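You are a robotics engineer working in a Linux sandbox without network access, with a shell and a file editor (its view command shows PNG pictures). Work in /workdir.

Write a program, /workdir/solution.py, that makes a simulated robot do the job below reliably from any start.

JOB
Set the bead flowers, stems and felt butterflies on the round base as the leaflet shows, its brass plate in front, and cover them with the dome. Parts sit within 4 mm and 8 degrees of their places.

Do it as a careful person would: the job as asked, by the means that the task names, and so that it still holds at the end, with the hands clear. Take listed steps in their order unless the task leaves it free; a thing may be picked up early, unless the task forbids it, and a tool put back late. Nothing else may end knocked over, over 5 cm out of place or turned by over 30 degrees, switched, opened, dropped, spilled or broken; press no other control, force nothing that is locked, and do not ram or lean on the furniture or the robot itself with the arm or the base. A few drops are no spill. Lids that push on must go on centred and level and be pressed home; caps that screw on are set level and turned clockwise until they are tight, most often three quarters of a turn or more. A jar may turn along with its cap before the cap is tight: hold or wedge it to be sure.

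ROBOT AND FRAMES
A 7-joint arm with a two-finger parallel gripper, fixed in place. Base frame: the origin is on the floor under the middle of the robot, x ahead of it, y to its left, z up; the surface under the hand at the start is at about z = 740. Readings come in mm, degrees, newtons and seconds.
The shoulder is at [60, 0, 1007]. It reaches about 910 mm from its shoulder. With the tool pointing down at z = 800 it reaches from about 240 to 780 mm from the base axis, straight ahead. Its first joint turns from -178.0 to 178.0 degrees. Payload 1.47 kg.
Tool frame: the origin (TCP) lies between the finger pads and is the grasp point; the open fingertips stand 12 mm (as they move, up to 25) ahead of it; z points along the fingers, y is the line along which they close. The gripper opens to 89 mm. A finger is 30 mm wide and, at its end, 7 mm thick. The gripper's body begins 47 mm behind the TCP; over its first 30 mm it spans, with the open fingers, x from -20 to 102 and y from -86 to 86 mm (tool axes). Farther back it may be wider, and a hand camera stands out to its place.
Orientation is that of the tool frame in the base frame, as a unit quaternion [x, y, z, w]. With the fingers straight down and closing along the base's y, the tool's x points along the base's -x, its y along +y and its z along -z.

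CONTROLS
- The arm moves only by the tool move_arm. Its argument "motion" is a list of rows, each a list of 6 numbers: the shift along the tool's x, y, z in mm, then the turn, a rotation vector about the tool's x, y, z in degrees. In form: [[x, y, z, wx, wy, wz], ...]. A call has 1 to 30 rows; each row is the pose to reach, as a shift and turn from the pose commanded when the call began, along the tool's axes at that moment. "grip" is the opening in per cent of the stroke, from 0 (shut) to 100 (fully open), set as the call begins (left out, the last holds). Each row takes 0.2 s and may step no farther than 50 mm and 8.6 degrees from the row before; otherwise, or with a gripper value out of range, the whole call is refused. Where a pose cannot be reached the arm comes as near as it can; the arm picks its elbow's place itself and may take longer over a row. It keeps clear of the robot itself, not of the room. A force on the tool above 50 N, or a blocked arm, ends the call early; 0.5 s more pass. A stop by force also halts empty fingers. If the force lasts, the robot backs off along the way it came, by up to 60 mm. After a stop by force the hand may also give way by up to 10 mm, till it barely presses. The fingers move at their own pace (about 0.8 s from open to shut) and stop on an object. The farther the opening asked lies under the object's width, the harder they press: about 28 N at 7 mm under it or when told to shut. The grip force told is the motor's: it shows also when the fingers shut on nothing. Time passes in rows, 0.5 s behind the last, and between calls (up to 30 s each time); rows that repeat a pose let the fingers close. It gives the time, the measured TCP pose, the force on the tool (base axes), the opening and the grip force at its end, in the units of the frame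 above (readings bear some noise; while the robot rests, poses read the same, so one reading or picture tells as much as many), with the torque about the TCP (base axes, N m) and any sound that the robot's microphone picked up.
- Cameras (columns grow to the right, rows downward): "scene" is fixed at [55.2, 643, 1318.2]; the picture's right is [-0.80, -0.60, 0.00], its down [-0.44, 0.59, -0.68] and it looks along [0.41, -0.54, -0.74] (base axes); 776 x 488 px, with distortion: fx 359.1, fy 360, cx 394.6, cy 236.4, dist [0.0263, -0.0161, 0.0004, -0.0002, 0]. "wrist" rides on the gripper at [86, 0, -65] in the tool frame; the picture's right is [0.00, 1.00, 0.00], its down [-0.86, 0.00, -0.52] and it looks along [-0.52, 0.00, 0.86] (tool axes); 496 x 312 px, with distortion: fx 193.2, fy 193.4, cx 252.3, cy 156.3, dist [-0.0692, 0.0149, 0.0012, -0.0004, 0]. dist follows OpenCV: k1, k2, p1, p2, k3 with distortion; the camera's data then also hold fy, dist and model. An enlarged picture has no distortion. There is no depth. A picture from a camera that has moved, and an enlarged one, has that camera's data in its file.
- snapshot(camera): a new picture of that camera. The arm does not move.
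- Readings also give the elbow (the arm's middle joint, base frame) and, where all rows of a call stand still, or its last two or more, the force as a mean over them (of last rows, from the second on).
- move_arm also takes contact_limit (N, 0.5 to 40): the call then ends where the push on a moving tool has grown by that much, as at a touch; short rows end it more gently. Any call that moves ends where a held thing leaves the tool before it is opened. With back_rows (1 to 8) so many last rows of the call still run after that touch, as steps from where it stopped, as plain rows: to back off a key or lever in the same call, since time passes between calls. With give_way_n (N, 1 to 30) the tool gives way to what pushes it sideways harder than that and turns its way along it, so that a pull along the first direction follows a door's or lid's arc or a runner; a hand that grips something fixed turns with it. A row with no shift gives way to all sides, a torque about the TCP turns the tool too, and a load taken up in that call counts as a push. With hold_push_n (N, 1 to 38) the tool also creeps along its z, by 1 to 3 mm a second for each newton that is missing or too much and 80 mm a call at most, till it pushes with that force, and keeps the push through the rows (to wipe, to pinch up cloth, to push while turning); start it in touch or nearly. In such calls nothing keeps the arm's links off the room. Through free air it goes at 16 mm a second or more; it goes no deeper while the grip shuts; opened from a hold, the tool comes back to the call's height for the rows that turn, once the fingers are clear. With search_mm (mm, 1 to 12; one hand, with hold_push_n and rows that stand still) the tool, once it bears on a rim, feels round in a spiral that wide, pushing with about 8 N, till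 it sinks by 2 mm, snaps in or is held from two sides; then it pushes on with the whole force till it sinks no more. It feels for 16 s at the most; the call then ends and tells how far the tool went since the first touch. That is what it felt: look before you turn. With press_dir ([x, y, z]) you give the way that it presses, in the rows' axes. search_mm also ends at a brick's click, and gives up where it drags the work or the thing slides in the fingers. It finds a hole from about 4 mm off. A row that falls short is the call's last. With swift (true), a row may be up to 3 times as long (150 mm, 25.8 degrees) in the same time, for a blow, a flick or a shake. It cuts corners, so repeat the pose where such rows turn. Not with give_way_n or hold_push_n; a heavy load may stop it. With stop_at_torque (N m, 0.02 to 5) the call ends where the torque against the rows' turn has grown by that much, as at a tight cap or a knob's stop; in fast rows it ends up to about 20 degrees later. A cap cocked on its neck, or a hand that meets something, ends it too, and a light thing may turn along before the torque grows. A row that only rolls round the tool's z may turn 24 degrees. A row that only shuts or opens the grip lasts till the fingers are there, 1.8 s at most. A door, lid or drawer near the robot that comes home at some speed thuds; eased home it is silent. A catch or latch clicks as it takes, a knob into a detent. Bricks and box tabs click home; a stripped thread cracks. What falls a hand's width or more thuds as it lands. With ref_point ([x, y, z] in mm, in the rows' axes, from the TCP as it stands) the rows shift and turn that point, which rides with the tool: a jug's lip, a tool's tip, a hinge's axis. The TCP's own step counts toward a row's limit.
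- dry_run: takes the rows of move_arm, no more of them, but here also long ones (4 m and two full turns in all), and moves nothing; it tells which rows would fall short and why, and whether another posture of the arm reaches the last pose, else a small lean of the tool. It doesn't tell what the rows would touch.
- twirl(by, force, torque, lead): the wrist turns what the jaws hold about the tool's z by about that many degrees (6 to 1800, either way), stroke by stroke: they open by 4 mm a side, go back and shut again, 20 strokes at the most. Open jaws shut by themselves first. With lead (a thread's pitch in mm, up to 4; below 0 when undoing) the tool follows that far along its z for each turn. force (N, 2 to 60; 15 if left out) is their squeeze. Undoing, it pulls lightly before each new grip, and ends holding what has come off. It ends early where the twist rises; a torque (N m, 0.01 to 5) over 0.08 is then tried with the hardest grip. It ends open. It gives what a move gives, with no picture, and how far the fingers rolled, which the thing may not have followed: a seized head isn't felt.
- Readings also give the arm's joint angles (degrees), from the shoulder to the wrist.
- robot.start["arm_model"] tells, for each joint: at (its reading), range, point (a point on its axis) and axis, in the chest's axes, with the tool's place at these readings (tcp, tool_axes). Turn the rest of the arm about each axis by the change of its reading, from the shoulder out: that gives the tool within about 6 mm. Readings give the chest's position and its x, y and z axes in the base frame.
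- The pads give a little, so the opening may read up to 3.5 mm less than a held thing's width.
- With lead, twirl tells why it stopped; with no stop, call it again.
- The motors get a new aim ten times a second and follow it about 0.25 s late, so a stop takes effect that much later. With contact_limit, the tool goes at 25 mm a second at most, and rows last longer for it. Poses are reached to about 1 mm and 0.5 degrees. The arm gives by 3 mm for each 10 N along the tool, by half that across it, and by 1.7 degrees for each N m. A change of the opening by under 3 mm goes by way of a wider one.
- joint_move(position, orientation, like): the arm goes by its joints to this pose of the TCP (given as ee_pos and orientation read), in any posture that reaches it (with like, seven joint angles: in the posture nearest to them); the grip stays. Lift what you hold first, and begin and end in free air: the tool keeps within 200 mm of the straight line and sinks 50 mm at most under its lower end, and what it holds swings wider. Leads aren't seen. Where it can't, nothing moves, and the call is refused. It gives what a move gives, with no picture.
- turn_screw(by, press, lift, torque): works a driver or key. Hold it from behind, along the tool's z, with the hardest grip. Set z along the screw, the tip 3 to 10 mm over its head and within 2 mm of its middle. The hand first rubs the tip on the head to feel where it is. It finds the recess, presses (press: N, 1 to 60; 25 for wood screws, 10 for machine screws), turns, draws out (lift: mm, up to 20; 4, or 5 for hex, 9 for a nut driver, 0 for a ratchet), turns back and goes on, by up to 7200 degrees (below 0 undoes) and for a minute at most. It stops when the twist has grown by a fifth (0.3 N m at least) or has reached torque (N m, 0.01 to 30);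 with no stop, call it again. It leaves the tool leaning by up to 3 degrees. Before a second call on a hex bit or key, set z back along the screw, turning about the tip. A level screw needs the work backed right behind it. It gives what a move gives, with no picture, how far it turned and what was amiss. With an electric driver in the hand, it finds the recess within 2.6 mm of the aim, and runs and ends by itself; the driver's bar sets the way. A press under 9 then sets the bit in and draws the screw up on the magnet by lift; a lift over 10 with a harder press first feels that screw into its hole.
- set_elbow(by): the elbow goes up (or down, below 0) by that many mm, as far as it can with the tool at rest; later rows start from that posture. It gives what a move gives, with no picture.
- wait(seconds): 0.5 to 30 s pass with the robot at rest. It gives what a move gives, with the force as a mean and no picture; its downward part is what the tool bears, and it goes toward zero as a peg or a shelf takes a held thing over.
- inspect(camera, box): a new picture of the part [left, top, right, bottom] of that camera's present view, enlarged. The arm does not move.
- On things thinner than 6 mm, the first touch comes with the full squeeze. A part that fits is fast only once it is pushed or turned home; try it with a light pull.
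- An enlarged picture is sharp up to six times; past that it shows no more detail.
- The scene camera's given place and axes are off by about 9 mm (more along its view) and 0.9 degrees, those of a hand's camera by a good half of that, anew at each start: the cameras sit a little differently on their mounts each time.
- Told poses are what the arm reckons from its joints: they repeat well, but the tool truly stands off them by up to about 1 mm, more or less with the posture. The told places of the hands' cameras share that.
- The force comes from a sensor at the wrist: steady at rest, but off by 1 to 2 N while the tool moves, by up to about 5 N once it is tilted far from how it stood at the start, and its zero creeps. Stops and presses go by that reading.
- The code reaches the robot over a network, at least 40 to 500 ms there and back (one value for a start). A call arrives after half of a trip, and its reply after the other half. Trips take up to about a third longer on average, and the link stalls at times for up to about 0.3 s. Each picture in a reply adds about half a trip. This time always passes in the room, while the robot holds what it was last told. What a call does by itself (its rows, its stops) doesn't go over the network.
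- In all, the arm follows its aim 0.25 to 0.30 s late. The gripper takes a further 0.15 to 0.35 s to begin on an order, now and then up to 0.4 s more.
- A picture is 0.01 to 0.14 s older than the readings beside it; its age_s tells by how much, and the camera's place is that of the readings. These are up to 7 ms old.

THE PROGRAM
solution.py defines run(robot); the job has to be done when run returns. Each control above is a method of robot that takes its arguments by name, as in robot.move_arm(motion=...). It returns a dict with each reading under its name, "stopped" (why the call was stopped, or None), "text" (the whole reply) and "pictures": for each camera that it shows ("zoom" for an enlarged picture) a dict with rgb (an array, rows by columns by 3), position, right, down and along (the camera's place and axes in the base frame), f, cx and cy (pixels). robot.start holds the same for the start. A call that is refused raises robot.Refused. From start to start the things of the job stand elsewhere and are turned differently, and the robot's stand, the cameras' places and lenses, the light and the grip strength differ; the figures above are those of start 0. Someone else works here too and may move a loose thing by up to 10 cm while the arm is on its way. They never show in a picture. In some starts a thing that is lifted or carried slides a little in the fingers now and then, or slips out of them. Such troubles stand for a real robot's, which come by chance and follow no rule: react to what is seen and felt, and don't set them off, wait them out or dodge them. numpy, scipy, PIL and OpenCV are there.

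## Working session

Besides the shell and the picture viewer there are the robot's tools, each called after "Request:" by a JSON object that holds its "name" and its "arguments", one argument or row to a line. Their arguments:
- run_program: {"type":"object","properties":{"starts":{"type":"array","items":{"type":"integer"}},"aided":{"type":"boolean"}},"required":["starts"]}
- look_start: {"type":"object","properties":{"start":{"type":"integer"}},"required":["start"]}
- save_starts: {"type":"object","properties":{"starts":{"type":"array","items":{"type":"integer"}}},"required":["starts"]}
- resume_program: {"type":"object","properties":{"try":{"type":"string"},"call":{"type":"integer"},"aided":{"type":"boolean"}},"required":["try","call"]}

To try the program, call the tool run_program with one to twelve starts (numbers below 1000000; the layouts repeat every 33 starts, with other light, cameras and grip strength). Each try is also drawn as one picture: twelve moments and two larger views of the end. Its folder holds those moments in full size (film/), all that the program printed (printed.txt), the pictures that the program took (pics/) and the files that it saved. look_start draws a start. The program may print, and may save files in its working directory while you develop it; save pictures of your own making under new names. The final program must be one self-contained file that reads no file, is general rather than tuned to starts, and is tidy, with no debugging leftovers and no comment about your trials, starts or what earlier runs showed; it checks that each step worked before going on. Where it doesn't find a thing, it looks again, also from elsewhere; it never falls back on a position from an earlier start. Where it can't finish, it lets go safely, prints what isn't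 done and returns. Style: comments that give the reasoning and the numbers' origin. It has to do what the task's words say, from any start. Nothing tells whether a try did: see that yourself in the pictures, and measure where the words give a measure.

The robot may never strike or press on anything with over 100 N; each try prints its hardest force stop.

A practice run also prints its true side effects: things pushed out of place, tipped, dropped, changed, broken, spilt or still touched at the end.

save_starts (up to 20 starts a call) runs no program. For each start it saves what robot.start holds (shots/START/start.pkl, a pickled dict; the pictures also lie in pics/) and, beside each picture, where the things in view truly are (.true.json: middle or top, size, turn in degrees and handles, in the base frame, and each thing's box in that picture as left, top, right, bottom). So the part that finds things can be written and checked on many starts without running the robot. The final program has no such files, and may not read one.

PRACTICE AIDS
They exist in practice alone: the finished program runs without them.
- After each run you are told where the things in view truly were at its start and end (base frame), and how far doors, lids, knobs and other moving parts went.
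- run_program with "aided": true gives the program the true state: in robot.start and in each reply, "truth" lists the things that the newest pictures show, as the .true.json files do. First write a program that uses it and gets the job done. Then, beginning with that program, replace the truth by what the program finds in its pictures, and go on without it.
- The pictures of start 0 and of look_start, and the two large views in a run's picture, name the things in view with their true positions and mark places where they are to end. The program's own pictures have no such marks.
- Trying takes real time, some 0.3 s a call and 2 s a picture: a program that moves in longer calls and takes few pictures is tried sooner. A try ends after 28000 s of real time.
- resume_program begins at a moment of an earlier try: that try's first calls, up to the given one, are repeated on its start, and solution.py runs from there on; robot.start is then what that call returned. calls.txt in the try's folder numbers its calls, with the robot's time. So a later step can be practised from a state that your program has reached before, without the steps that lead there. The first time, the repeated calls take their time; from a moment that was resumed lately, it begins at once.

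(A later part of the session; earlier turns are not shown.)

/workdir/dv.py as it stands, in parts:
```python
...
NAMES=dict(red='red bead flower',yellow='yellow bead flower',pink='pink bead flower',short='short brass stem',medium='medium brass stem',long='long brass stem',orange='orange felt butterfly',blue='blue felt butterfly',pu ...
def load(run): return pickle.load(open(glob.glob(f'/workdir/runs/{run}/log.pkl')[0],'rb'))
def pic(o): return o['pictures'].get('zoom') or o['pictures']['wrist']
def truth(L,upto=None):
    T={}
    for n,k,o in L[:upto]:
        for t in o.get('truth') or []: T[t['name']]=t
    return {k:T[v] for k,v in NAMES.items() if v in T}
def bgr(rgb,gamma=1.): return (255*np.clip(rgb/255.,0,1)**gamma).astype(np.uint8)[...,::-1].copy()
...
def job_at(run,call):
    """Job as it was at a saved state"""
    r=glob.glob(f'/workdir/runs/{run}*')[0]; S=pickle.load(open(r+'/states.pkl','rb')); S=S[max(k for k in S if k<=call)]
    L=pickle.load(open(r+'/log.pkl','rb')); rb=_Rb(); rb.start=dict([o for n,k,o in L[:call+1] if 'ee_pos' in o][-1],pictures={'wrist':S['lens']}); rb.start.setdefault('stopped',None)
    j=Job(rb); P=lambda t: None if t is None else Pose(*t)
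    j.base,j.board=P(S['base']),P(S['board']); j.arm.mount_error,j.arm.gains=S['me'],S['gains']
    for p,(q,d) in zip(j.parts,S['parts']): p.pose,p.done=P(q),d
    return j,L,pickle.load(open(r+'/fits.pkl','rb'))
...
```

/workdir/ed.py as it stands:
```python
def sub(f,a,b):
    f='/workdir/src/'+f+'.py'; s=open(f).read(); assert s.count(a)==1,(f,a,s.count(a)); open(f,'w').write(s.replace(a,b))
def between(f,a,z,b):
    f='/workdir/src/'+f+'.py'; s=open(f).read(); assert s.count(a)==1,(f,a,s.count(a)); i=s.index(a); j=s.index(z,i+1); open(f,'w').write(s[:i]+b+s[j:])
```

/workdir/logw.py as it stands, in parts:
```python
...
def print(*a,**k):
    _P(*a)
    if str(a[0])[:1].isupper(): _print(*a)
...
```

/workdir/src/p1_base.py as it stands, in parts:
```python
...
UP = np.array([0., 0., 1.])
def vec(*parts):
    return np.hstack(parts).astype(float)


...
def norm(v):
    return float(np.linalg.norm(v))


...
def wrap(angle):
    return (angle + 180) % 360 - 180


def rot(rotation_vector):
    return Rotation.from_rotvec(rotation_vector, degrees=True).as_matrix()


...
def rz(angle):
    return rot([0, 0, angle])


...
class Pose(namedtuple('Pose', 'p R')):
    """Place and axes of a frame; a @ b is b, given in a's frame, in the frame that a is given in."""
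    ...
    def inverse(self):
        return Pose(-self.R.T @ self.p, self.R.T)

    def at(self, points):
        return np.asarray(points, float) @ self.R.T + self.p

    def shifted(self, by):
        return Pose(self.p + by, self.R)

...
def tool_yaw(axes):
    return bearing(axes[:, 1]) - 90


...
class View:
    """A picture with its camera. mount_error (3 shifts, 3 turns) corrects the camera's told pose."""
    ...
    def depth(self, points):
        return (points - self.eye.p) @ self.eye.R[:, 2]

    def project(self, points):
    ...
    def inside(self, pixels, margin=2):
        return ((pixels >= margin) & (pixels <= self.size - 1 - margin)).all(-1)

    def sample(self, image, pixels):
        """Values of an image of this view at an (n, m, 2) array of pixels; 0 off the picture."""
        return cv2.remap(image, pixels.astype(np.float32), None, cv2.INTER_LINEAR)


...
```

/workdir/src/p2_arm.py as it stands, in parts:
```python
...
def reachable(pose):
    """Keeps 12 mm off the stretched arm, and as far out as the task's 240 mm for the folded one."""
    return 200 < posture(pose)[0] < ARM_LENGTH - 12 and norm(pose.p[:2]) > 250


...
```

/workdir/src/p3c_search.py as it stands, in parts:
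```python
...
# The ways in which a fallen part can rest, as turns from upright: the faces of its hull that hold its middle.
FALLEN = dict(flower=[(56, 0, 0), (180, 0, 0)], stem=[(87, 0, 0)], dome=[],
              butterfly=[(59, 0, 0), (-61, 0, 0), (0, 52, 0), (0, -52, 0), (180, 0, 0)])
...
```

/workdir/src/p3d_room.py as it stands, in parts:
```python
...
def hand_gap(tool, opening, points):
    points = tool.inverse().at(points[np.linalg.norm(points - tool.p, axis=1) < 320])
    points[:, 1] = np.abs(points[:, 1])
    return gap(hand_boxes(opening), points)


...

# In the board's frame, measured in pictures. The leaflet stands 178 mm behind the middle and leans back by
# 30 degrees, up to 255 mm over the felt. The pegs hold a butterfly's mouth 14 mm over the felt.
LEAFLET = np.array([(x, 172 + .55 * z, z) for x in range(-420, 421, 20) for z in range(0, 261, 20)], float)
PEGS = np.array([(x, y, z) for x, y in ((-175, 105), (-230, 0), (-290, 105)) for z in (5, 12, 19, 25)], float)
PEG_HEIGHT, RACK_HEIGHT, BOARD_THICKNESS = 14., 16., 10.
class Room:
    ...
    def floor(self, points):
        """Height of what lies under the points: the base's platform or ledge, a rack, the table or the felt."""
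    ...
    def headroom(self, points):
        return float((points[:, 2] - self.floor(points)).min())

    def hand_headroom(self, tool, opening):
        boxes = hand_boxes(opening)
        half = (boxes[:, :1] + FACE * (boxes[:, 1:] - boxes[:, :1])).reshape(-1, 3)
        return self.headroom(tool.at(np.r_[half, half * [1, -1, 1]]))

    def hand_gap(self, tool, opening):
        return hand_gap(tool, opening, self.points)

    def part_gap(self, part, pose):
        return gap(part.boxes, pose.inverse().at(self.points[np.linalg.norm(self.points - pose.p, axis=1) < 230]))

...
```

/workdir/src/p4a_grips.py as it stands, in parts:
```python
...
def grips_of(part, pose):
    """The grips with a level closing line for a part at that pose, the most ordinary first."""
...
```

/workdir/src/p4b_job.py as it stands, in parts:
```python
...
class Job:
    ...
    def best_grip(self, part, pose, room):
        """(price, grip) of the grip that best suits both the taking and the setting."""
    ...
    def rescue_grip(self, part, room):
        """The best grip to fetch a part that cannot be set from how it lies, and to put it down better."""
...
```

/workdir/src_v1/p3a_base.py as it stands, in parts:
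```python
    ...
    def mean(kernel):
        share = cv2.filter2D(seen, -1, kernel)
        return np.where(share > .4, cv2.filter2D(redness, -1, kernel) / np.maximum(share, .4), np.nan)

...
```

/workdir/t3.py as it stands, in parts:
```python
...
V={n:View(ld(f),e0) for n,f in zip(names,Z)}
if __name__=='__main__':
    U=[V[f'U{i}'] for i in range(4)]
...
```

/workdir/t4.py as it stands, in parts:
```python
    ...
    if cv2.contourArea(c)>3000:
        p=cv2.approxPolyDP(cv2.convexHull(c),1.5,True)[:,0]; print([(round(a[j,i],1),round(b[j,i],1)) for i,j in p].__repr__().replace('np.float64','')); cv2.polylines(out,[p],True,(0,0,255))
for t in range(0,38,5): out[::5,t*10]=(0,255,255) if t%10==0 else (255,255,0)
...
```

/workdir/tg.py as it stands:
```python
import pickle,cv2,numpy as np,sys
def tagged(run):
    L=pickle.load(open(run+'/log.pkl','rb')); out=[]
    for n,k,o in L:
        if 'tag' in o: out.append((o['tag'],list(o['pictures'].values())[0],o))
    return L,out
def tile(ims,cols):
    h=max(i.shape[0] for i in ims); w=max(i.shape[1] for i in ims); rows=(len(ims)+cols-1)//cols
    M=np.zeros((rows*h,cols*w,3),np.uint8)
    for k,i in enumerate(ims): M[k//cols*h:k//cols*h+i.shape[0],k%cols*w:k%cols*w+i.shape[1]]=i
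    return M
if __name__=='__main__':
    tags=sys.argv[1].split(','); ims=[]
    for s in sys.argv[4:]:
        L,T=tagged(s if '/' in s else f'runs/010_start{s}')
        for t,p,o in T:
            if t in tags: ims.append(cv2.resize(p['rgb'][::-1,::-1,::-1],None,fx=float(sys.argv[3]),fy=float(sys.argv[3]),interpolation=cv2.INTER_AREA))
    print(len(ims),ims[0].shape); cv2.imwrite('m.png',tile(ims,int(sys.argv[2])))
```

```bash
cd /workdir && cat > t18.py <<'E'
from dv import *
from collections import Counter
j,L,F=job_at('018_start17',253)
part=j.parts[6]; print(part.pose.p,part.pose.tilt,j.board.inverse().at(part.pose.p))
room=j.room(part); C=Counter()
for g in grips_of(part,part.pose):
    tool=part.pose@g.tool; w=g.hold.width
    why=[]
    if not(reachable(tool) and reachable(tool.shifted(30*UP))): why.append('reach')
    if room.hand_headroom(tool,w)<.8: why.append('floor')
    if min(room.hand_gap(tool.shifted(u*UP),w+16) for u in(0,20,45,80))<1: why.append('gap')
    if hand_gap(g.tool,w+3,part.body)<0: why.append('self')
    C[(w,tuple(g.hold.point.round()),round(tool_yaw(tool.R)),tuple(why))]+=1
for k,v in sorted(C.items()): print(k,v)
cv2.imwrite('m.png',np.hstack([bgr(pic(L[c][2])['rgb'],.8) for c in (246,248,251)]))
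E
python t18.py | sed 's/np.float64//g'
```

```text
[274.39527343 734.43367362 755.17594395] 53.719599535838995 [-299.57926617  152.05844522    5.17591428]
(13.6, ((0.0), (0.0), (6.0)), -196, ('reach', 'floor', 'gap')) 5
(13.6, ((0.0), (0.0), (6.0)), -196, ('reach', 'floor', 'gap', 'self')) 15
(13.6, ((0.0), (0.0), (6.0)), -196, ('reach', 'floor', 'self')) 37
(13.6, ((0.0), (0.0), (6.0)), -196, ('reach', 'gap', 'self')) 6
(13.6, ((0.0), (0.0), (6.0)), -196, ('reach', 'self')) 22
(13.6, ((0.0), (0.0), (6.0)), -16, ('reach', 'floor', 'gap')) 9
(13.6, ((0.0), (0.0), (6.0)), -16, ('reach', 'floor', 'gap', 'self')) 27
(13.6, ((0.0), (0.0), (6.0)), -16, ('reach', 'floor', 'self')) 21
(13.6, ((0.0), (0.0), (6.0)), -16, ('reach', 'gap', 'self')) 8
(13.6, ((0.0), (0.0), (6.0)), -16, ('reach', 'self')) 20
(46.8, ((-22.0), (0.0), (29.0)), -196, ('reach', 'floor')) 57
(46.8, ((-22.0), (0.0), (29.0)), -196, ('reach', 'floor', 'gap')) 3
(46.8, ((-22.0), (0.0), (29.0)), -196, ('reach', 'floor', 'gap', 'self')) 25
(46.8, ((-22.0), (0.0), (29.0)), -16, ('reach', 'floor')) 38
(46.8, ((-22.0), (0.0), (29.0)), -16, ('reach', 'floor', 'gap')) 5
(46.8, ((-22.0), (0.0), (29.0)), -16, ('reach', 'floor', 'gap', 'self')) 42
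(46.8, ((22.0), (0.0), (29.0)), -196, ('reach',)) 69
(46.8, ((22.0), (0.0), (29.0)), -196, ('reach', 'gap')) 16
(46.8, ((22.0), (0.0), (29.0)), -16, ('reach',)) 50
(46.8, ((22.0), (0.0), (29.0)), -16, ('reach', 'gap')) 35
```

View /workdir/m.png

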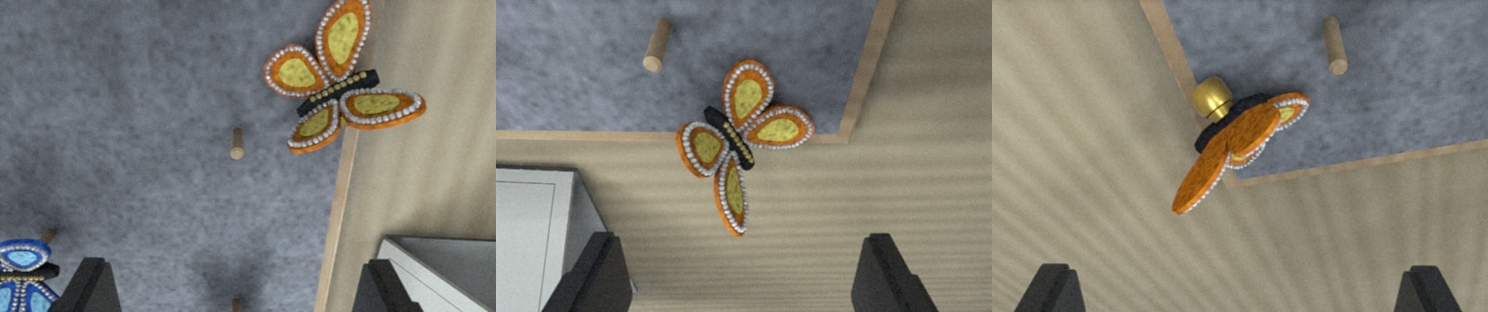

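```bash
cd /workdir && cat > t19.py <<'E'
from dv import *
import json
seen={}
for f in sorted(glob.glob('shots/*/pics/*.true.json')+glob.glob('shots/*/*.true.json')):
    s=f.split('/')[1]; T=json.load(open(f)); T=T if isinstance(T,list) else T.get('things',T)
    for t in T: seen.setdefault(int(s),{})[t['name']]=t
names=set(n for d in seen.values() for n in d); print(names)
for s,d in sorted(seen.items()):
    b=d.get('grey bead board')
    if not b: continue
    B=Pose(vec(b['centre'][:2],750),rz(b['yaw'])).inverse()
    print(s,b['centre'],b['yaw'],[(n[:10],B.at(vec(t['centre'])).round().tolist(),t['size'],round(wrap(t['yaw']-b['yaw']))) for n,t in d.items() if n not in NAMES.values() and 'rack' not in n][:4])
E
python t19.py | cut -c1-330
```

```text
{'pink bead flower', 'red bead flower', 'clear display dome', 'medium brass stem', 'orange felt butterfly', 'dome display leaflet', 'purple felt butterfly', 'grey bead board', 'yellow bead flower', 'round walnut base', 'blue felt butterfly', 'long brass stem', 'short brass stem'}
0 [414.0, 378.0, 757.0] -45.0 [('dome displ', [-30.0, 274.0, 123.0], [420.0, 193.0, 265.0], 1)]
3 [414.0, 308.0, 757.0] -45.0 []
5 [378.0, 343.0, 757.0] -45.0 [('dome displ', [-37.0, 283.0, 123.0], [420.0, 193.0, 265.0], 3)]
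6 [378.0, 343.0, 757.0] -45.0 []
7 [484.0, 378.0, 757.0] -45.0 []
8 [378.0, 414.0, 757.0] -45.0 [('dome displ', [-46.0, 282.0, 123.0], [420.0, 193.0, 265.0], 2)]
10 [343.0, 378.0, 757.0] -45.0 []
12 [449.0, 484.0, 757.0] -45.0 []
13 [449.0, 414.0, 757.0] -45.0 []
14 [414.0, 378.0, 757.0] -45.0 []
15 [484.0, 308.0, 757.0] -45.0 []
17 [378.0, 414.0, 757.0] -45.0 []
19 [445.0, 404.0, 757.0] -44.0 [('dome displ', [-58.0, 299.0, 123.0], [420.0, 193.0, 265.0], 1)]
20 [414.0, 378.0, 757.0] -45.0 []
21 [378.0, 414.0, 757.0] -45.0 []
22 [520.0, 343.0, 757.0] -45.0 []
```

```bash
cd /workdir && cat > t19.py <<'E'
from dv import *
for r in sorted(glob.glob('runs/01[0-8]*')):
    try: L=pickle.load(open(r+'/log.pkl','rb'))
    except Exception as e: continue
    d={}
    for n,k,o in L:
        for t in o.get('truth') or []: d.setdefault(t['name'],t)
    b=d.get('grey bead board')
    if not b: continue
    B=Pose(vec(b['centre'][:2],750),rz(b['yaw'])).inverse()
    far=max(norm(vec(d[NAMES[k]]['centre'][:2])) for k in list(NAMES)[:10] if NAMES[k] in d)
    print(r[5:],b['centre'][:2],b['yaw'],round(far),[(n[:14],B.at(vec(t['centre'])).round().tolist(),round(wrap(t['yaw']-b['yaw']))) for n,t in d.items() if n not in list(NAMES.values())[:9]+[NAMES['board']]])
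E
python t19.py | cut -c1-260
```

```text
010_start10 [343.0, 378.0] -45.0 691 [('round walnut b', [-1.0, 50.0, 15.0], 0), ('clear display ', [239.0, 55.0, 81.0], 0), ('dome display l', [77.0, 271.0, 123.0], -1)]
010_start11 [449.0, 484.0] -45.0 828 [('round walnut b', [-1.0, 50.0, 15.0], 0), ('clear display ', [240.0, 56.0, 81.0], 0), ('dome display l', [47.0, 279.0, 123.0], 1)]
010_start15 [484.0, 308.0] -45.0 715 [('round walnut b', [1.0, 50.0, 15.0], 0), ('clear display ', [240.0, 55.0, 81.0], 0), ('dome display l', [61.0, 288.0, 123.0], -2)]
010_start2 [484.0, 449.0] -45.0 810 [('round walnut b', [1.0, 50.0, 15.0], 0), ('clear display ', [240.0, 55.0, 81.0], 0), ('dome display l', [-6.0, 285.0, 123.0], 5)]
010_start20 [414.0, 378.0] -45.0 716 [('round walnut b', [-1.0, 50.0, 15.0], 0), ('clear display ', [239.0, 55.0, 81.0], 0), ('dome display l', [45.0, 284.0, 123.0], -1)]
010_start3 [414.0, 308.0] -45.0 652 [('round walnut b', [-0.0, 49.0, 15.0], 0), ('clear display ', [240.0, 54.0, 81.0], 0), ('dome display l', [64.0, 286.0, 123.0], 2)]
011_start0 [414.0, 378.0] -45.0 716 [('round walnut b', [-1.0, 50.0, 15.0], 0), ('clear display ', [239.0, 55.0, 81.0], 0), ('dome display l', [-30.0, 274.0, 123.0], 1)]
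012_start5 [378.0, 343.0] -45.0 669 [('round walnut b', [1.0, 50.0, 15.0], 0), ('clear display ', [240.0, 55.0, 81.0], 0), ('dome display l', [-37.0, 283.0, 123.0], 3)]
013_start3 [414.0, 308.0] -45.0 652 [('round walnut b', [-0.0, 49.0, 15.0], 0), ('clear display ', [240.0, 54.0, 81.0], 0), ('dome display l', [64.0, 286.0, 123.0], 2)]
013_start5 [378.0, 343.0] -45.0 669 [('round walnut b', [1.0, 50.0, 15.0], 0), ('clear display ', [240.0, 55.0, 81.0], 0), ('dome display l', [-37.0, 283.0, 123.0], 3)]
014_start1 [414.0, 378.0] -45.0 716 [('round walnut b', [-1.0, 50.0, 15.0], 0), ('clear display ', [258.0, 49.0, 81.0], 83), ('dome display l', [30.0, 285.0, 123.0], -1)]
014_start3 [414.0, 308.0] -45.0 652 [('round walnut b', [-0.0, 49.0, 15.0], 0), ('clear display ', [240.0, 54.0, 81.0], 0), ('dome display l', [64.0, 286.0, 123.0], 2)]
015_start14 [414.0, 378.0] -45.0 716 [('round walnut b', [-13.0, -17.0, 15.0], -178), ('clear display ', [240.0, 54.0, 81.0], 0), ('dome display l', [18.0, 280.0, 123.0], -4)]
015_start18 [414.0, 449.0] -45.0 781 [('round walnut b', [-18.0, 1.0, 15.0], 95), ('clear display ', [240.0, 54.0, 81.0], 0), ('dome display l', [-31.0, 274.0, 123.0], 2)]
015_start4 [414.0, 449.0] -45.0 781 [('round walnut b', [-18.0, -3.0, 15.0], 92), ('clear display ', [240.0, 54.0, 81.0], 0), ('dome display l', [-30.0, 269.0, 123.0], -1)]
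015_start8 [378.0, 414.0] -45.0 736 [('round walnut b', [-10.0, 23.0, 15.0], -101), ('clear display ', [240.0, 55.0, 81.0], 0), ('dome display l', [-46.0, 282.0, 123.0], 2)]
016_start4 [414.0, 449.0] -45.0 781 [('round walnut b', [-18.0, -3.0, 15.0], 92), ('clear display ', [240.0, 54.0, 81.0], 0), ('dome display l', [-30.0, 269.0, 123.0], -1)]
017_start0 [414.0, 378.0] -45.0 716 [('round walnut b', [-1.0, 50.0, 15.0], 0), ('clear display ', [239.0, 55.0, 81.0], 0), ('dome display l', [-30.0, 274.0, 123.0], 1)]
017_start10 [343.0, 378.0] -45.0 691 [('round walnut b', [-1.0, 50.0, 15.0], 0), ('clear display ', [239.0, 55.0, 81.0], 0), ('dome display l', [77.0, 271.0, 123.0], -1)]
017_start11 [449.0, 484.0] -45.0 828 [('round walnut b', [-1.0, 50.0, 15.0], 0), ('clear display ', [240.0, 56.0, 81.0], 0), ('dome display l', [47.0, 279.0, 123.0], 1)]
017_start12 [449.0, 484.0] -45.0 828 [('round walnut b', [-1.0, 50.0, 15.0], 0), ('clear display ', [240.0, 56.0, 81.0], 0), ('dome display l', [-17.0, 272.0, 123.0], -1)]
017_start13 [449.0, 414.0] -45.0 762 [('round walnut b', [0.0, 49.0, 15.0], 0), ('clear display ', [240.0, 55.0, 81.0], 0), ('dome display l', [57.0, 282.0, 123.0], 1)]
017_start14 [414.0, 378.0] -45.0 716 [('round walnut b', [-13.0, -17.0, 15.0], -178), ('clear display ', [240.0, 54.0, 81.0], 0), ('dome display l', [18.0, 280.0, 123.0], -4)]
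017_start15 [484.0, 308.0] -45.0 715 [('round walnut b', [1.0, 50.0, 15.0], 0), ('clear display ', [240.0, 55.0, 81.0], 0), ('dome display l', [61.0, 288.0, 123.0], -2)]
017_start2 [484.0, 449.0] -45.0 810 [('round walnut b', [1.0, 50.0, 15.0], 0), ('clear display ', [240.0, 55.0, 81.0], 0), ('dome display l', [-6.0, 285.0, 123.0], 5)]
017_start4 [414.0, 449.0] -45.0 781 [('round walnut b', [-18.0, -3.0, 15.0], 92), ('clear display ', [240.0, 54.0, 81.0], 0), ('dome display l', [-30.0, 269.0, 123.0], -1)]
017_start6 [378.0, 343.0] -45.0 669 [('round walnut b', [1.0, 50.0, 15.0], 0), ('clear display ', [240.0, 55.0, 81.0], 0), ('dome display l', [-20.0, 287.0, 123.0], -5)]
017_start7 [484.0, 378.0] -45.0 747 [('round walnut b', [-0.0, 51.0, 15.0], 0), ('clear display ', [240.0, 56.0, 81.0], 0), ('dome display l', [-16.0, 279.0, 123.0], -3)]
017_start9 [378.0, 484.0] -45.0 803 [('round walnut b', [-0.0, 51.0, 15.0], 0), ('clear display ', [222.0, 52.0, 81.0], -6), ('dome display l', [1.0, 284.0, 123.0], -5)]
018_start16 [343.0, 449.0] -45.0 758 [('round walnut b', [0.0, 49.0, 15.0], 0), ('clear display ', [240.0, 54.0, 81.0], 0), ('dome display l', [-35.0, 281.0, 123.0], -4)]
018_start17 [378.0, 414.0] -45.0 736 [('round walnut b', [1.0, 50.0, 15.0], 0), ('clear display ', [240.0, 55.0, 81.0], 0), ('dome display l', [-8.0, 278.0, 123.0], -3)]
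018_start19 [445.0, 404.0] -44.0 748 [('round walnut b', [-11.0, -17.0, 15.0], 5), ('clear display ', [241.0, 54.0, 81.0], 0), ('dome display l', [-58.0, 299.0, 123.0], 1)]
018_start20 [414.0, 378.0] -45.0 716 [('round walnut b', [-1.0, 50.0, 15.0], 0), ('clear display ', [239.0, 55.0, 81.0], 0), ('dome display l', [45.0, 284.0, 123.0], -1)]
018_start21 [378.0, 414.0] -45.0 736 [('round walnut b', [1.0, 50.0, 15.0], 0), ('clear display ', [240.0, 55.0, 81.0], 0), ('dome display l', [2.0, 288.0, 123.0], 0)]
018_start22 [520.0, 343.0] -45.0 758 [('round walnut b', [0.0, 49.0, 15.0], 0), ('clear display ', [240.0, 54.0, 81.0], 0), ('dome display l', [-21.0, 281.0, 123.0], 0)]
018_start33 [414.0, 378.0] -45.0 716 [('round walnut b', [-1.0, 50.0, 15.0], 0), ('clear display ', [239.0, 55.0, 81.0], 0), ('dome display l', [-30.0, 274.0, 123.0], 1)]
018_start34 [414.0, 378.0] -45.0 716 [('round walnut b', [-1.0, 50.0, 15.0], 0), ('clear display ', [258.0, 49.0, 81.0], 83), ('dome display l', [30.0, 285.0, 123.0], -1)]
```

```bash
cd /workdir && python - <<'E'
from ed import *
sub('p3d_room',"""# In the board's frame, measured in pictures. The leaflet stands 178 mm behind the middle and leans back by
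# 30 degrees, up to 255 mm over the felt. The pegs hold a butterfly's mouth 14 mm over the felt.
LEAFLET = np.array([(x, 172 + .55 * z, z) for x in range(-420, 421, 20)""","""# In the board's frame, measured in pictures. The leaflet is 420 mm wide, stands 178 mm behind the middle and up
# to 100 mm aside, and leans back by 30 degrees. The pegs hold a butterfly's mouth 14 mm over the felt.
LEAFLET = np.array([(x, 172 + .55 * z, z) for x in range(-320, 321, 20)""")
sub('p3c_search',"flower=[(56, 0, 0), (180, 0, 0)]","flower=[(56, 0, 0), (90, 0, 0), (180, 0, 0)]")
E
cat > t20.py <<'E'
"""how often a fallen part has no grip"""
from dv import *
from collections import Counter
rng=np.random.default_rng(int(sys.argv[1])); C=Counter(); bad=[]
def fallen(j,part,origin):
    room=j.room(part)
    while True:
        st=FALLEN[part.kind][rng.choice(len(FALLEN[part.kind]),p={'flower':[.6,.1,.3],'stem':[1],'butterfly':[.1,.1,.25,.25,.3]}[part.kind])]
        R=rz(rng.uniform(0,360))@rot(st); c=origin+vec(rng.normal(0,38,2),0)
        mid=R@part.points.mean(0); fl=room.floor(vec(c[:2],0)[None])[0]
        if fl==room.felt+RACK_HEIGHT: continue
        pose=Pose(vec(c[:2]-mid[:2],fl-(part.points@R[2]).min()),R)
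        if room.part_gap(part,pose)>0 and room.headroom(pose.at(part.body))>-1: return pose,st
if __name__=='__main__':
  for run in ('017_start11','017_start13','017_start0','017_start14','017_start15','017_start9'):
    r=glob.glob(f'runs/{run}')[0]; S=pickle.load(open(r+'/states.pkl','rb'))
    j,L,F=job_at(run,min(S)); del L,F
    for k in sorted(S):
        s=S[k]; P=lambda t: None if t is None else Pose(*t); j.base=P(s['base'])
        for p,(q,d) in zip(j.parts,s['parts']): p.pose,p.done=P(q),d
        todo=[p for p in j.parts if not p.done]
        if not todo or todo[0].kind=='dome' or todo[0].pose is None: continue
        part=todo[0]; origin=part.pose.p
        for _ in range(3):
            part.pose,st=fallen(j,part,origin); room=j.room(part)
            price,grip=j.best_grip(part,part.pose,room); res='direct'
            if price>=14:
                try: j.rescue_grip(part,room); res='rescue'
                except Trouble: res='none'; print(run,part,st,round(norm(part.pose.p[:2])),j.board.inverse().at(part.pose.p).round()); bad.append((run,k,j.parts.index(part),tuple(part.pose)))
            C[part.kind,st,res]+=1
  for k in sorted(C): print(k,C[k])
  pickle.dump(bad,open(f'bad{sys.argv[1]}.pkl','wb'))
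E
time (python t20.py 1 > o1.txt & python t20.py 2 > o2.txt; wait); cat o1.txt o2.txt
```

```text
017_start11 the red flower (56, 0, 0) 643 [147. -29.   3.]
017_start11 the long stem (87, 0, 0) 546 [ -72. -123.    4.]
017_start11 the orange butterfly (0, 52, 0) 822 [-226.  122.    6.]
017_start13 the orange butterfly (0, -52, 0) 752 [-260.  102.    5.]
017_start0 the red flower (56, 0, 0) 569 [241. -57.   3.]
017_start0 the short stem (87, 0, 0) 455 [-165. -128.    6.]
017_start0 the medium stem (87, 0, 0) 511 [-306. -134.    4.]
017_start0 the medium stem (87, 0, 0) 514 [-172.  -69.    4.]
017_start14 the pink flower (56, 0, 0) 488 [ 167. -113.    3.]
017_start14 the short stem (87, 0, 0) 582 [-283.  -39.    6.]
017_start14 the short stem (87, 0, 0) 601 [-288.  -21.    6.]
017_start15 the long stem (87, 0, 0) 545 [-131.  -15.    3.]
017_start9 the red flower (56, 0, 0) 591 [269. -53.   2.]
017_start9 the pink flower (56, 0, 0) 563 [146. -52.   2.]
017_start9 the pink flower (90, 0, 0) 649 [162.  32.  15.]
017_start9 the short stem (87, 0, 0) 660 [-249.  -36.    5.]
017_start9 the medium stem (87, 0, 0) 671 [-275.  -38.    4.]
('butterfly', (-61, 0, 0), 'rescue') 7
('butterfly', (0, -52, 0), 'none') 1
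('butterfly', (0, -52, 0), 'rescue') 8
('butterfly', (0, 52, 0), 'none') 1
('butterfly', (0, 52, 0), 'rescue') 12
('butterfly', (59, 0, 0), 'rescue') 6
('butterfly', (180, 0, 0), 'rescue') 19
('flower', (56, 0, 0), 'direct') 22
('flower', (56, 0, 0), 'none') 5
('flower', (56, 0, 0), 'rescue') 3
('flower', (90, 0, 0), 'none') 1
('flower', (90, 0, 0), 'rescue') 9
('flower', (180, 0, 0), 'rescue') 20
('stem', (87, 0, 0), 'direct') 22
('stem', (87, 0, 0), 'none') 9
('stem', (87, 0, 0), 'rescue') 26
017_start11 the pink flower (90, 0, 0) 619 [205. -68.  16.]
017_start11 the short stem (87, 0, 0) 600 [-118.  -78.    6.]
017_start11 the orange butterfly (0, -52, 0) 802 [-330.   58.    6.]
017_start11 the orange butterfly (-61, 0, 0) 804 [-222.  104.    8.]
017_start11 the purple butterfly (-61, 0, 0) 810 [-215.  113.    8.]
017_start13 the red flower (180, 0, 0) 660 [258. -16.  32.]
017_start13 the red flower (56, 0, 0) 664 [263. -14.   2.]
017_start13 the pink flower (56, 0, 0) 535 [ 173. -115.    2.]
017_start13 the short stem (87, 0, 0) 573 [-220.  -73.    5.]
017_start13 the long stem (87, 0, 0) 571 [-220.  -76.    3.]
017_start13 the orange butterfly (59, 0, 0) 787 [-311.  121.    7.]
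017_start0 the red flower (56, 0, 0) 543 [223. -77.   3.]
017_start14 the red flower (56, 0, 0) 544 [211. -71.   3.]
017_start14 the short stem (87, 0, 0) 481 [-206. -116.    6.]
017_start14 the short stem (87, 0, 0) 564 [-208.  -28.    6.]
017_start14 the medium stem (87, 0, 0) 532 [-245.  -77.    5.]
017_start14 the long stem (87, 0, 0) 419 [ -74. -145.    4.]
017_start14 the orange butterfly (180, 0, 0) 841 [-335.  221.   25.]
017_start9 the yellow flower (56, 0, 0) 585 [304. -72.   2.]
017_start9 the orange butterfly (0, -52, 0) 757 [-261.   68.    5.]
017_start9 the purple butterfly (0, -52, 0) 802 [-213.  138.    5.]
('butterfly', (-61, 0, 0), 'none') 2
('butterfly', (-61, 0, 0), 'rescue') 5
('butterfly', (0, -52, 0), 'none') 3
('butterfly', (0, -52, 0), 'rescue') 10
('butterfly', (0, 52, 0), 'rescue') 11
('butterfly', (59, 0, 0), 'none') 1
('butterfly', (59, 0, 0), 'rescue') 3
('butterfly', (180, 0, 0), 'none') 1
('butterfly', (180, 0, 0), 'rescue') 18
('flower', (56, 0, 0), 'direct') 28
('flower', (56, 0, 0), 'none') 5
('flower', (56, 0, 0), 'rescue') 7
('flower', (90, 0, 0), 'direct') 1
('flower', (90, 0, 0), 'none') 1
('flower', (90, 0, 0), 'rescue') 4
('flower', (180, 0, 0), 'none') 1
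('flower', (180, 0, 0), 'rescue') 13
('stem', (87, 0, 0), 'direct') 21
('stem', (87, 0, 0), 'none') 7
('stem', (87, 0, 0), 'rescue') 29
real	3m3.258s
user	5m22.899s
sys	0m0.612s
```

```bash
cd /workdir && cat > t21.py <<'E'
from dv import *
j,L,F=job_at('017_start13',60)
calls=[c for c,(n,k,o) in enumerate(L[:60]) if n in('inspect','snapshot')]
print(calls)
# orthographic view of the board at rack height
out=[]
for z in (16,):
    g=np.stack(np.meshgrid(np.arange(-400,400,.5),np.arange(200,-200,-.5)),-1); P=j.board.at(np.concatenate([g,np.full(g.shape[:2]+(1,),z)],-1))
    im=np.zeros(g.shape[:2]+(3,),np.float32)
    for c in [c for c in calls if 18<=c<=29]:
        v=View(pic(L[c][2]),j.arm.mount_error,j.arm.gains); px=v.project(P); m=v.inside(px)&(v.depth(P)>50)
        im[m]=v.sample(v.rgb,px)[m]
    im=bgr(im,.8)
    for x in(-293,-137,137,293): cv2.line(im,(int((x+400)*2),int((200+82)*2)),(int((x+400)*2),int((200+108)*2)),(0,255,0),1)
    for y in(-82,-108): cv2.line(im,(0,int((200-y)*2)),(1600,int((200-y)*2)),(0,255,0),1)
    out.append(im)
cv2.imwrite('m.png',np.vstack(out))
E
python t21.py
```

```text
[3, 4, 6, 8, 11, 13, 15, 17, 18, 20, 21, 22, 23, 24, 25, 28, 31, 36, 41, 42, 44, 45, 47, 55, 57, 58]
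```

View /workdir/m.png

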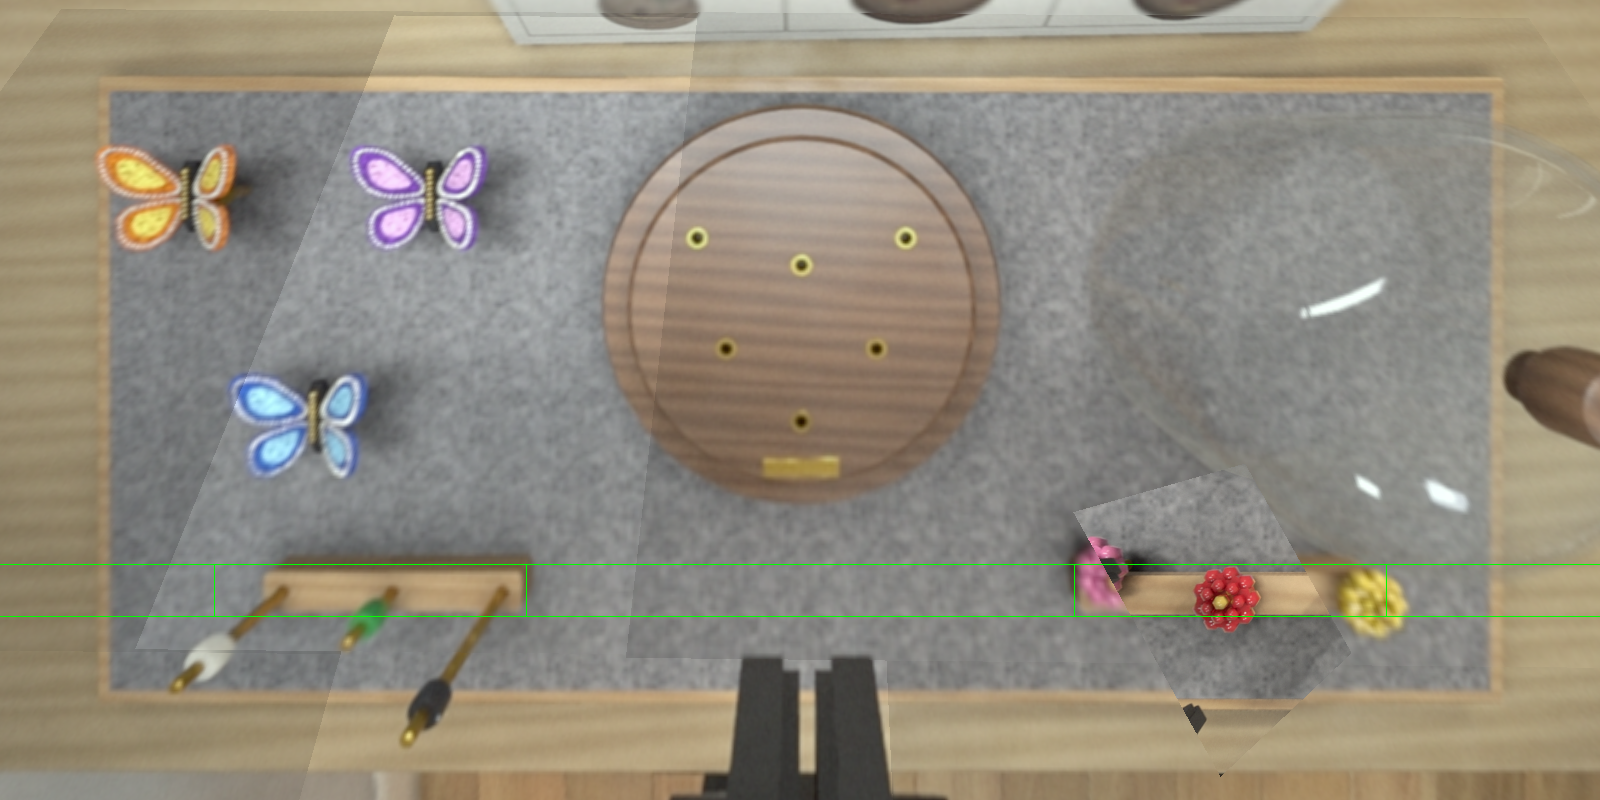

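```bash
cd /workdir && cat > t21.py <<'E'
from dv import *
j,L,F=job_at('017_start13',60)
T=truth(L,60); print(T['board']); B=Pose(vec(T['board']['centre'][:2],750),rz(T['board']['yaw'])); print(B.inverse().at(j.board.p),wrap(j.board.yaw-B.yaw))
for k in('red','yellow','pink','short','medium','long'): print(k,B.inverse().at(vec(T[k]['centre'])).round())
calls=[c for c,(n,k,o) in enumerate(L) if n in('inspect','snapshot')]
out=[]
for (x0,x1,y0,y1,z) in ((-300,-120,-180,-60,16),(120,300,-180,-60,16),(-390,-210,60,180,0)):
    g=np.stack(np.meshgrid(np.arange(x0,x1,.5),np.arange(y1,y0,-.5)),-1); P=B.at(np.concatenate([g,np.full(g.shape[:2]+(1,),z)],-1)); cand=[]
    for c in calls[8:]:
        v=View(pic(L[c][2]),j.arm.mount_error,j.arm.gains); px=v.project(P[::8,::8]); m=(v.inside(px)&(v.depth(P[::8,::8])>50)).mean()
        if m>.55: cand.append((c,m))
    print(cand)
    for c,m in cand[::max(len(cand)//4,1)][:4]+[cand[-1]]*max(4-len(cand),0):
        v=View(pic(L[c][2]),j.arm.mount_error,j.arm.gains); im=bgr(v.sample(v.rgb,v.project(P)),.8)
        for x in range(x0+(-x0)%20,x1,20): cv2.line(im,((x-x0)*2,230),((x-x0)*2,240),(0,255,0),1); cv2.putText(im,str(abs(x)),((x-x0)*2-10,228),0,.3,(0,255,0))
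        for y in range(y0,y1,20): cv2.line(im,(0,(y1-y)*2),(360,(y1-y)*2),(0,255,0),1); cv2.putText(im,str(y),(2,(y1-y)*2-2),0,.3,(0,255,0))
        cv2.putText(im,f"{c} eye {B.inverse().at(v.eye.p).round()}",(30,12),0,.4,(0,255,255)); out.append(im)
cv2.imwrite('m.png',tile(out,4))
E
python t21.py
```

```text
{'name': 'grey bead board', 'centre': [449.0, 414.0, 757.0], 'size': [740.0, 330.0, 35.0], 'yaw': -45.0, 'tilt': 0, 'foot_top_z': [740.0, 775.0]}
[-8.93577353e-01  2.03709847e+00 -1.91032491e-05] 0.11762658595679909
red [ 0. -3. 30.]
yellow [280. -95.  15.]
pink [151. -81.  15.]
short [-204.  -95.   26.]
medium [-260.  -95.   38.]
long [-150.  -95.   50.]
[(18, np.float64(1.0)), (20, np.float64(1.0)), (21, np.float64(0.5666666666666667)), (22, np.float64(0.5918518518518519)), (58, np.float64(1.0)), (76, np.float64(0.942962962962963)), (149, np.float64(0.5962962962962963)), (325, np.float64(0.82))]
[(18, np.float64(1.0)), (22, np.float64(0.6007407407407407)), (23, np.float64(0.5703703703703704)), (24, np.float64(1.0)), (25, np.float64(0.6)), (117, np.float64(0.9859259259259259)), (145, np.float64(1.0)), (319, np.float64(0.577037037037037))]
[(18, np.float64(1.0)), (21, np.float64(1.0)), (58, np.float64(0.6051851851851852)), (206, np.float64(0.8733333333333333)), (209, np.float64(0.9111111111111111)), (214, np.float64(0.8303703703703704)), (247, np.float64(0.9466666666666667))]
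```

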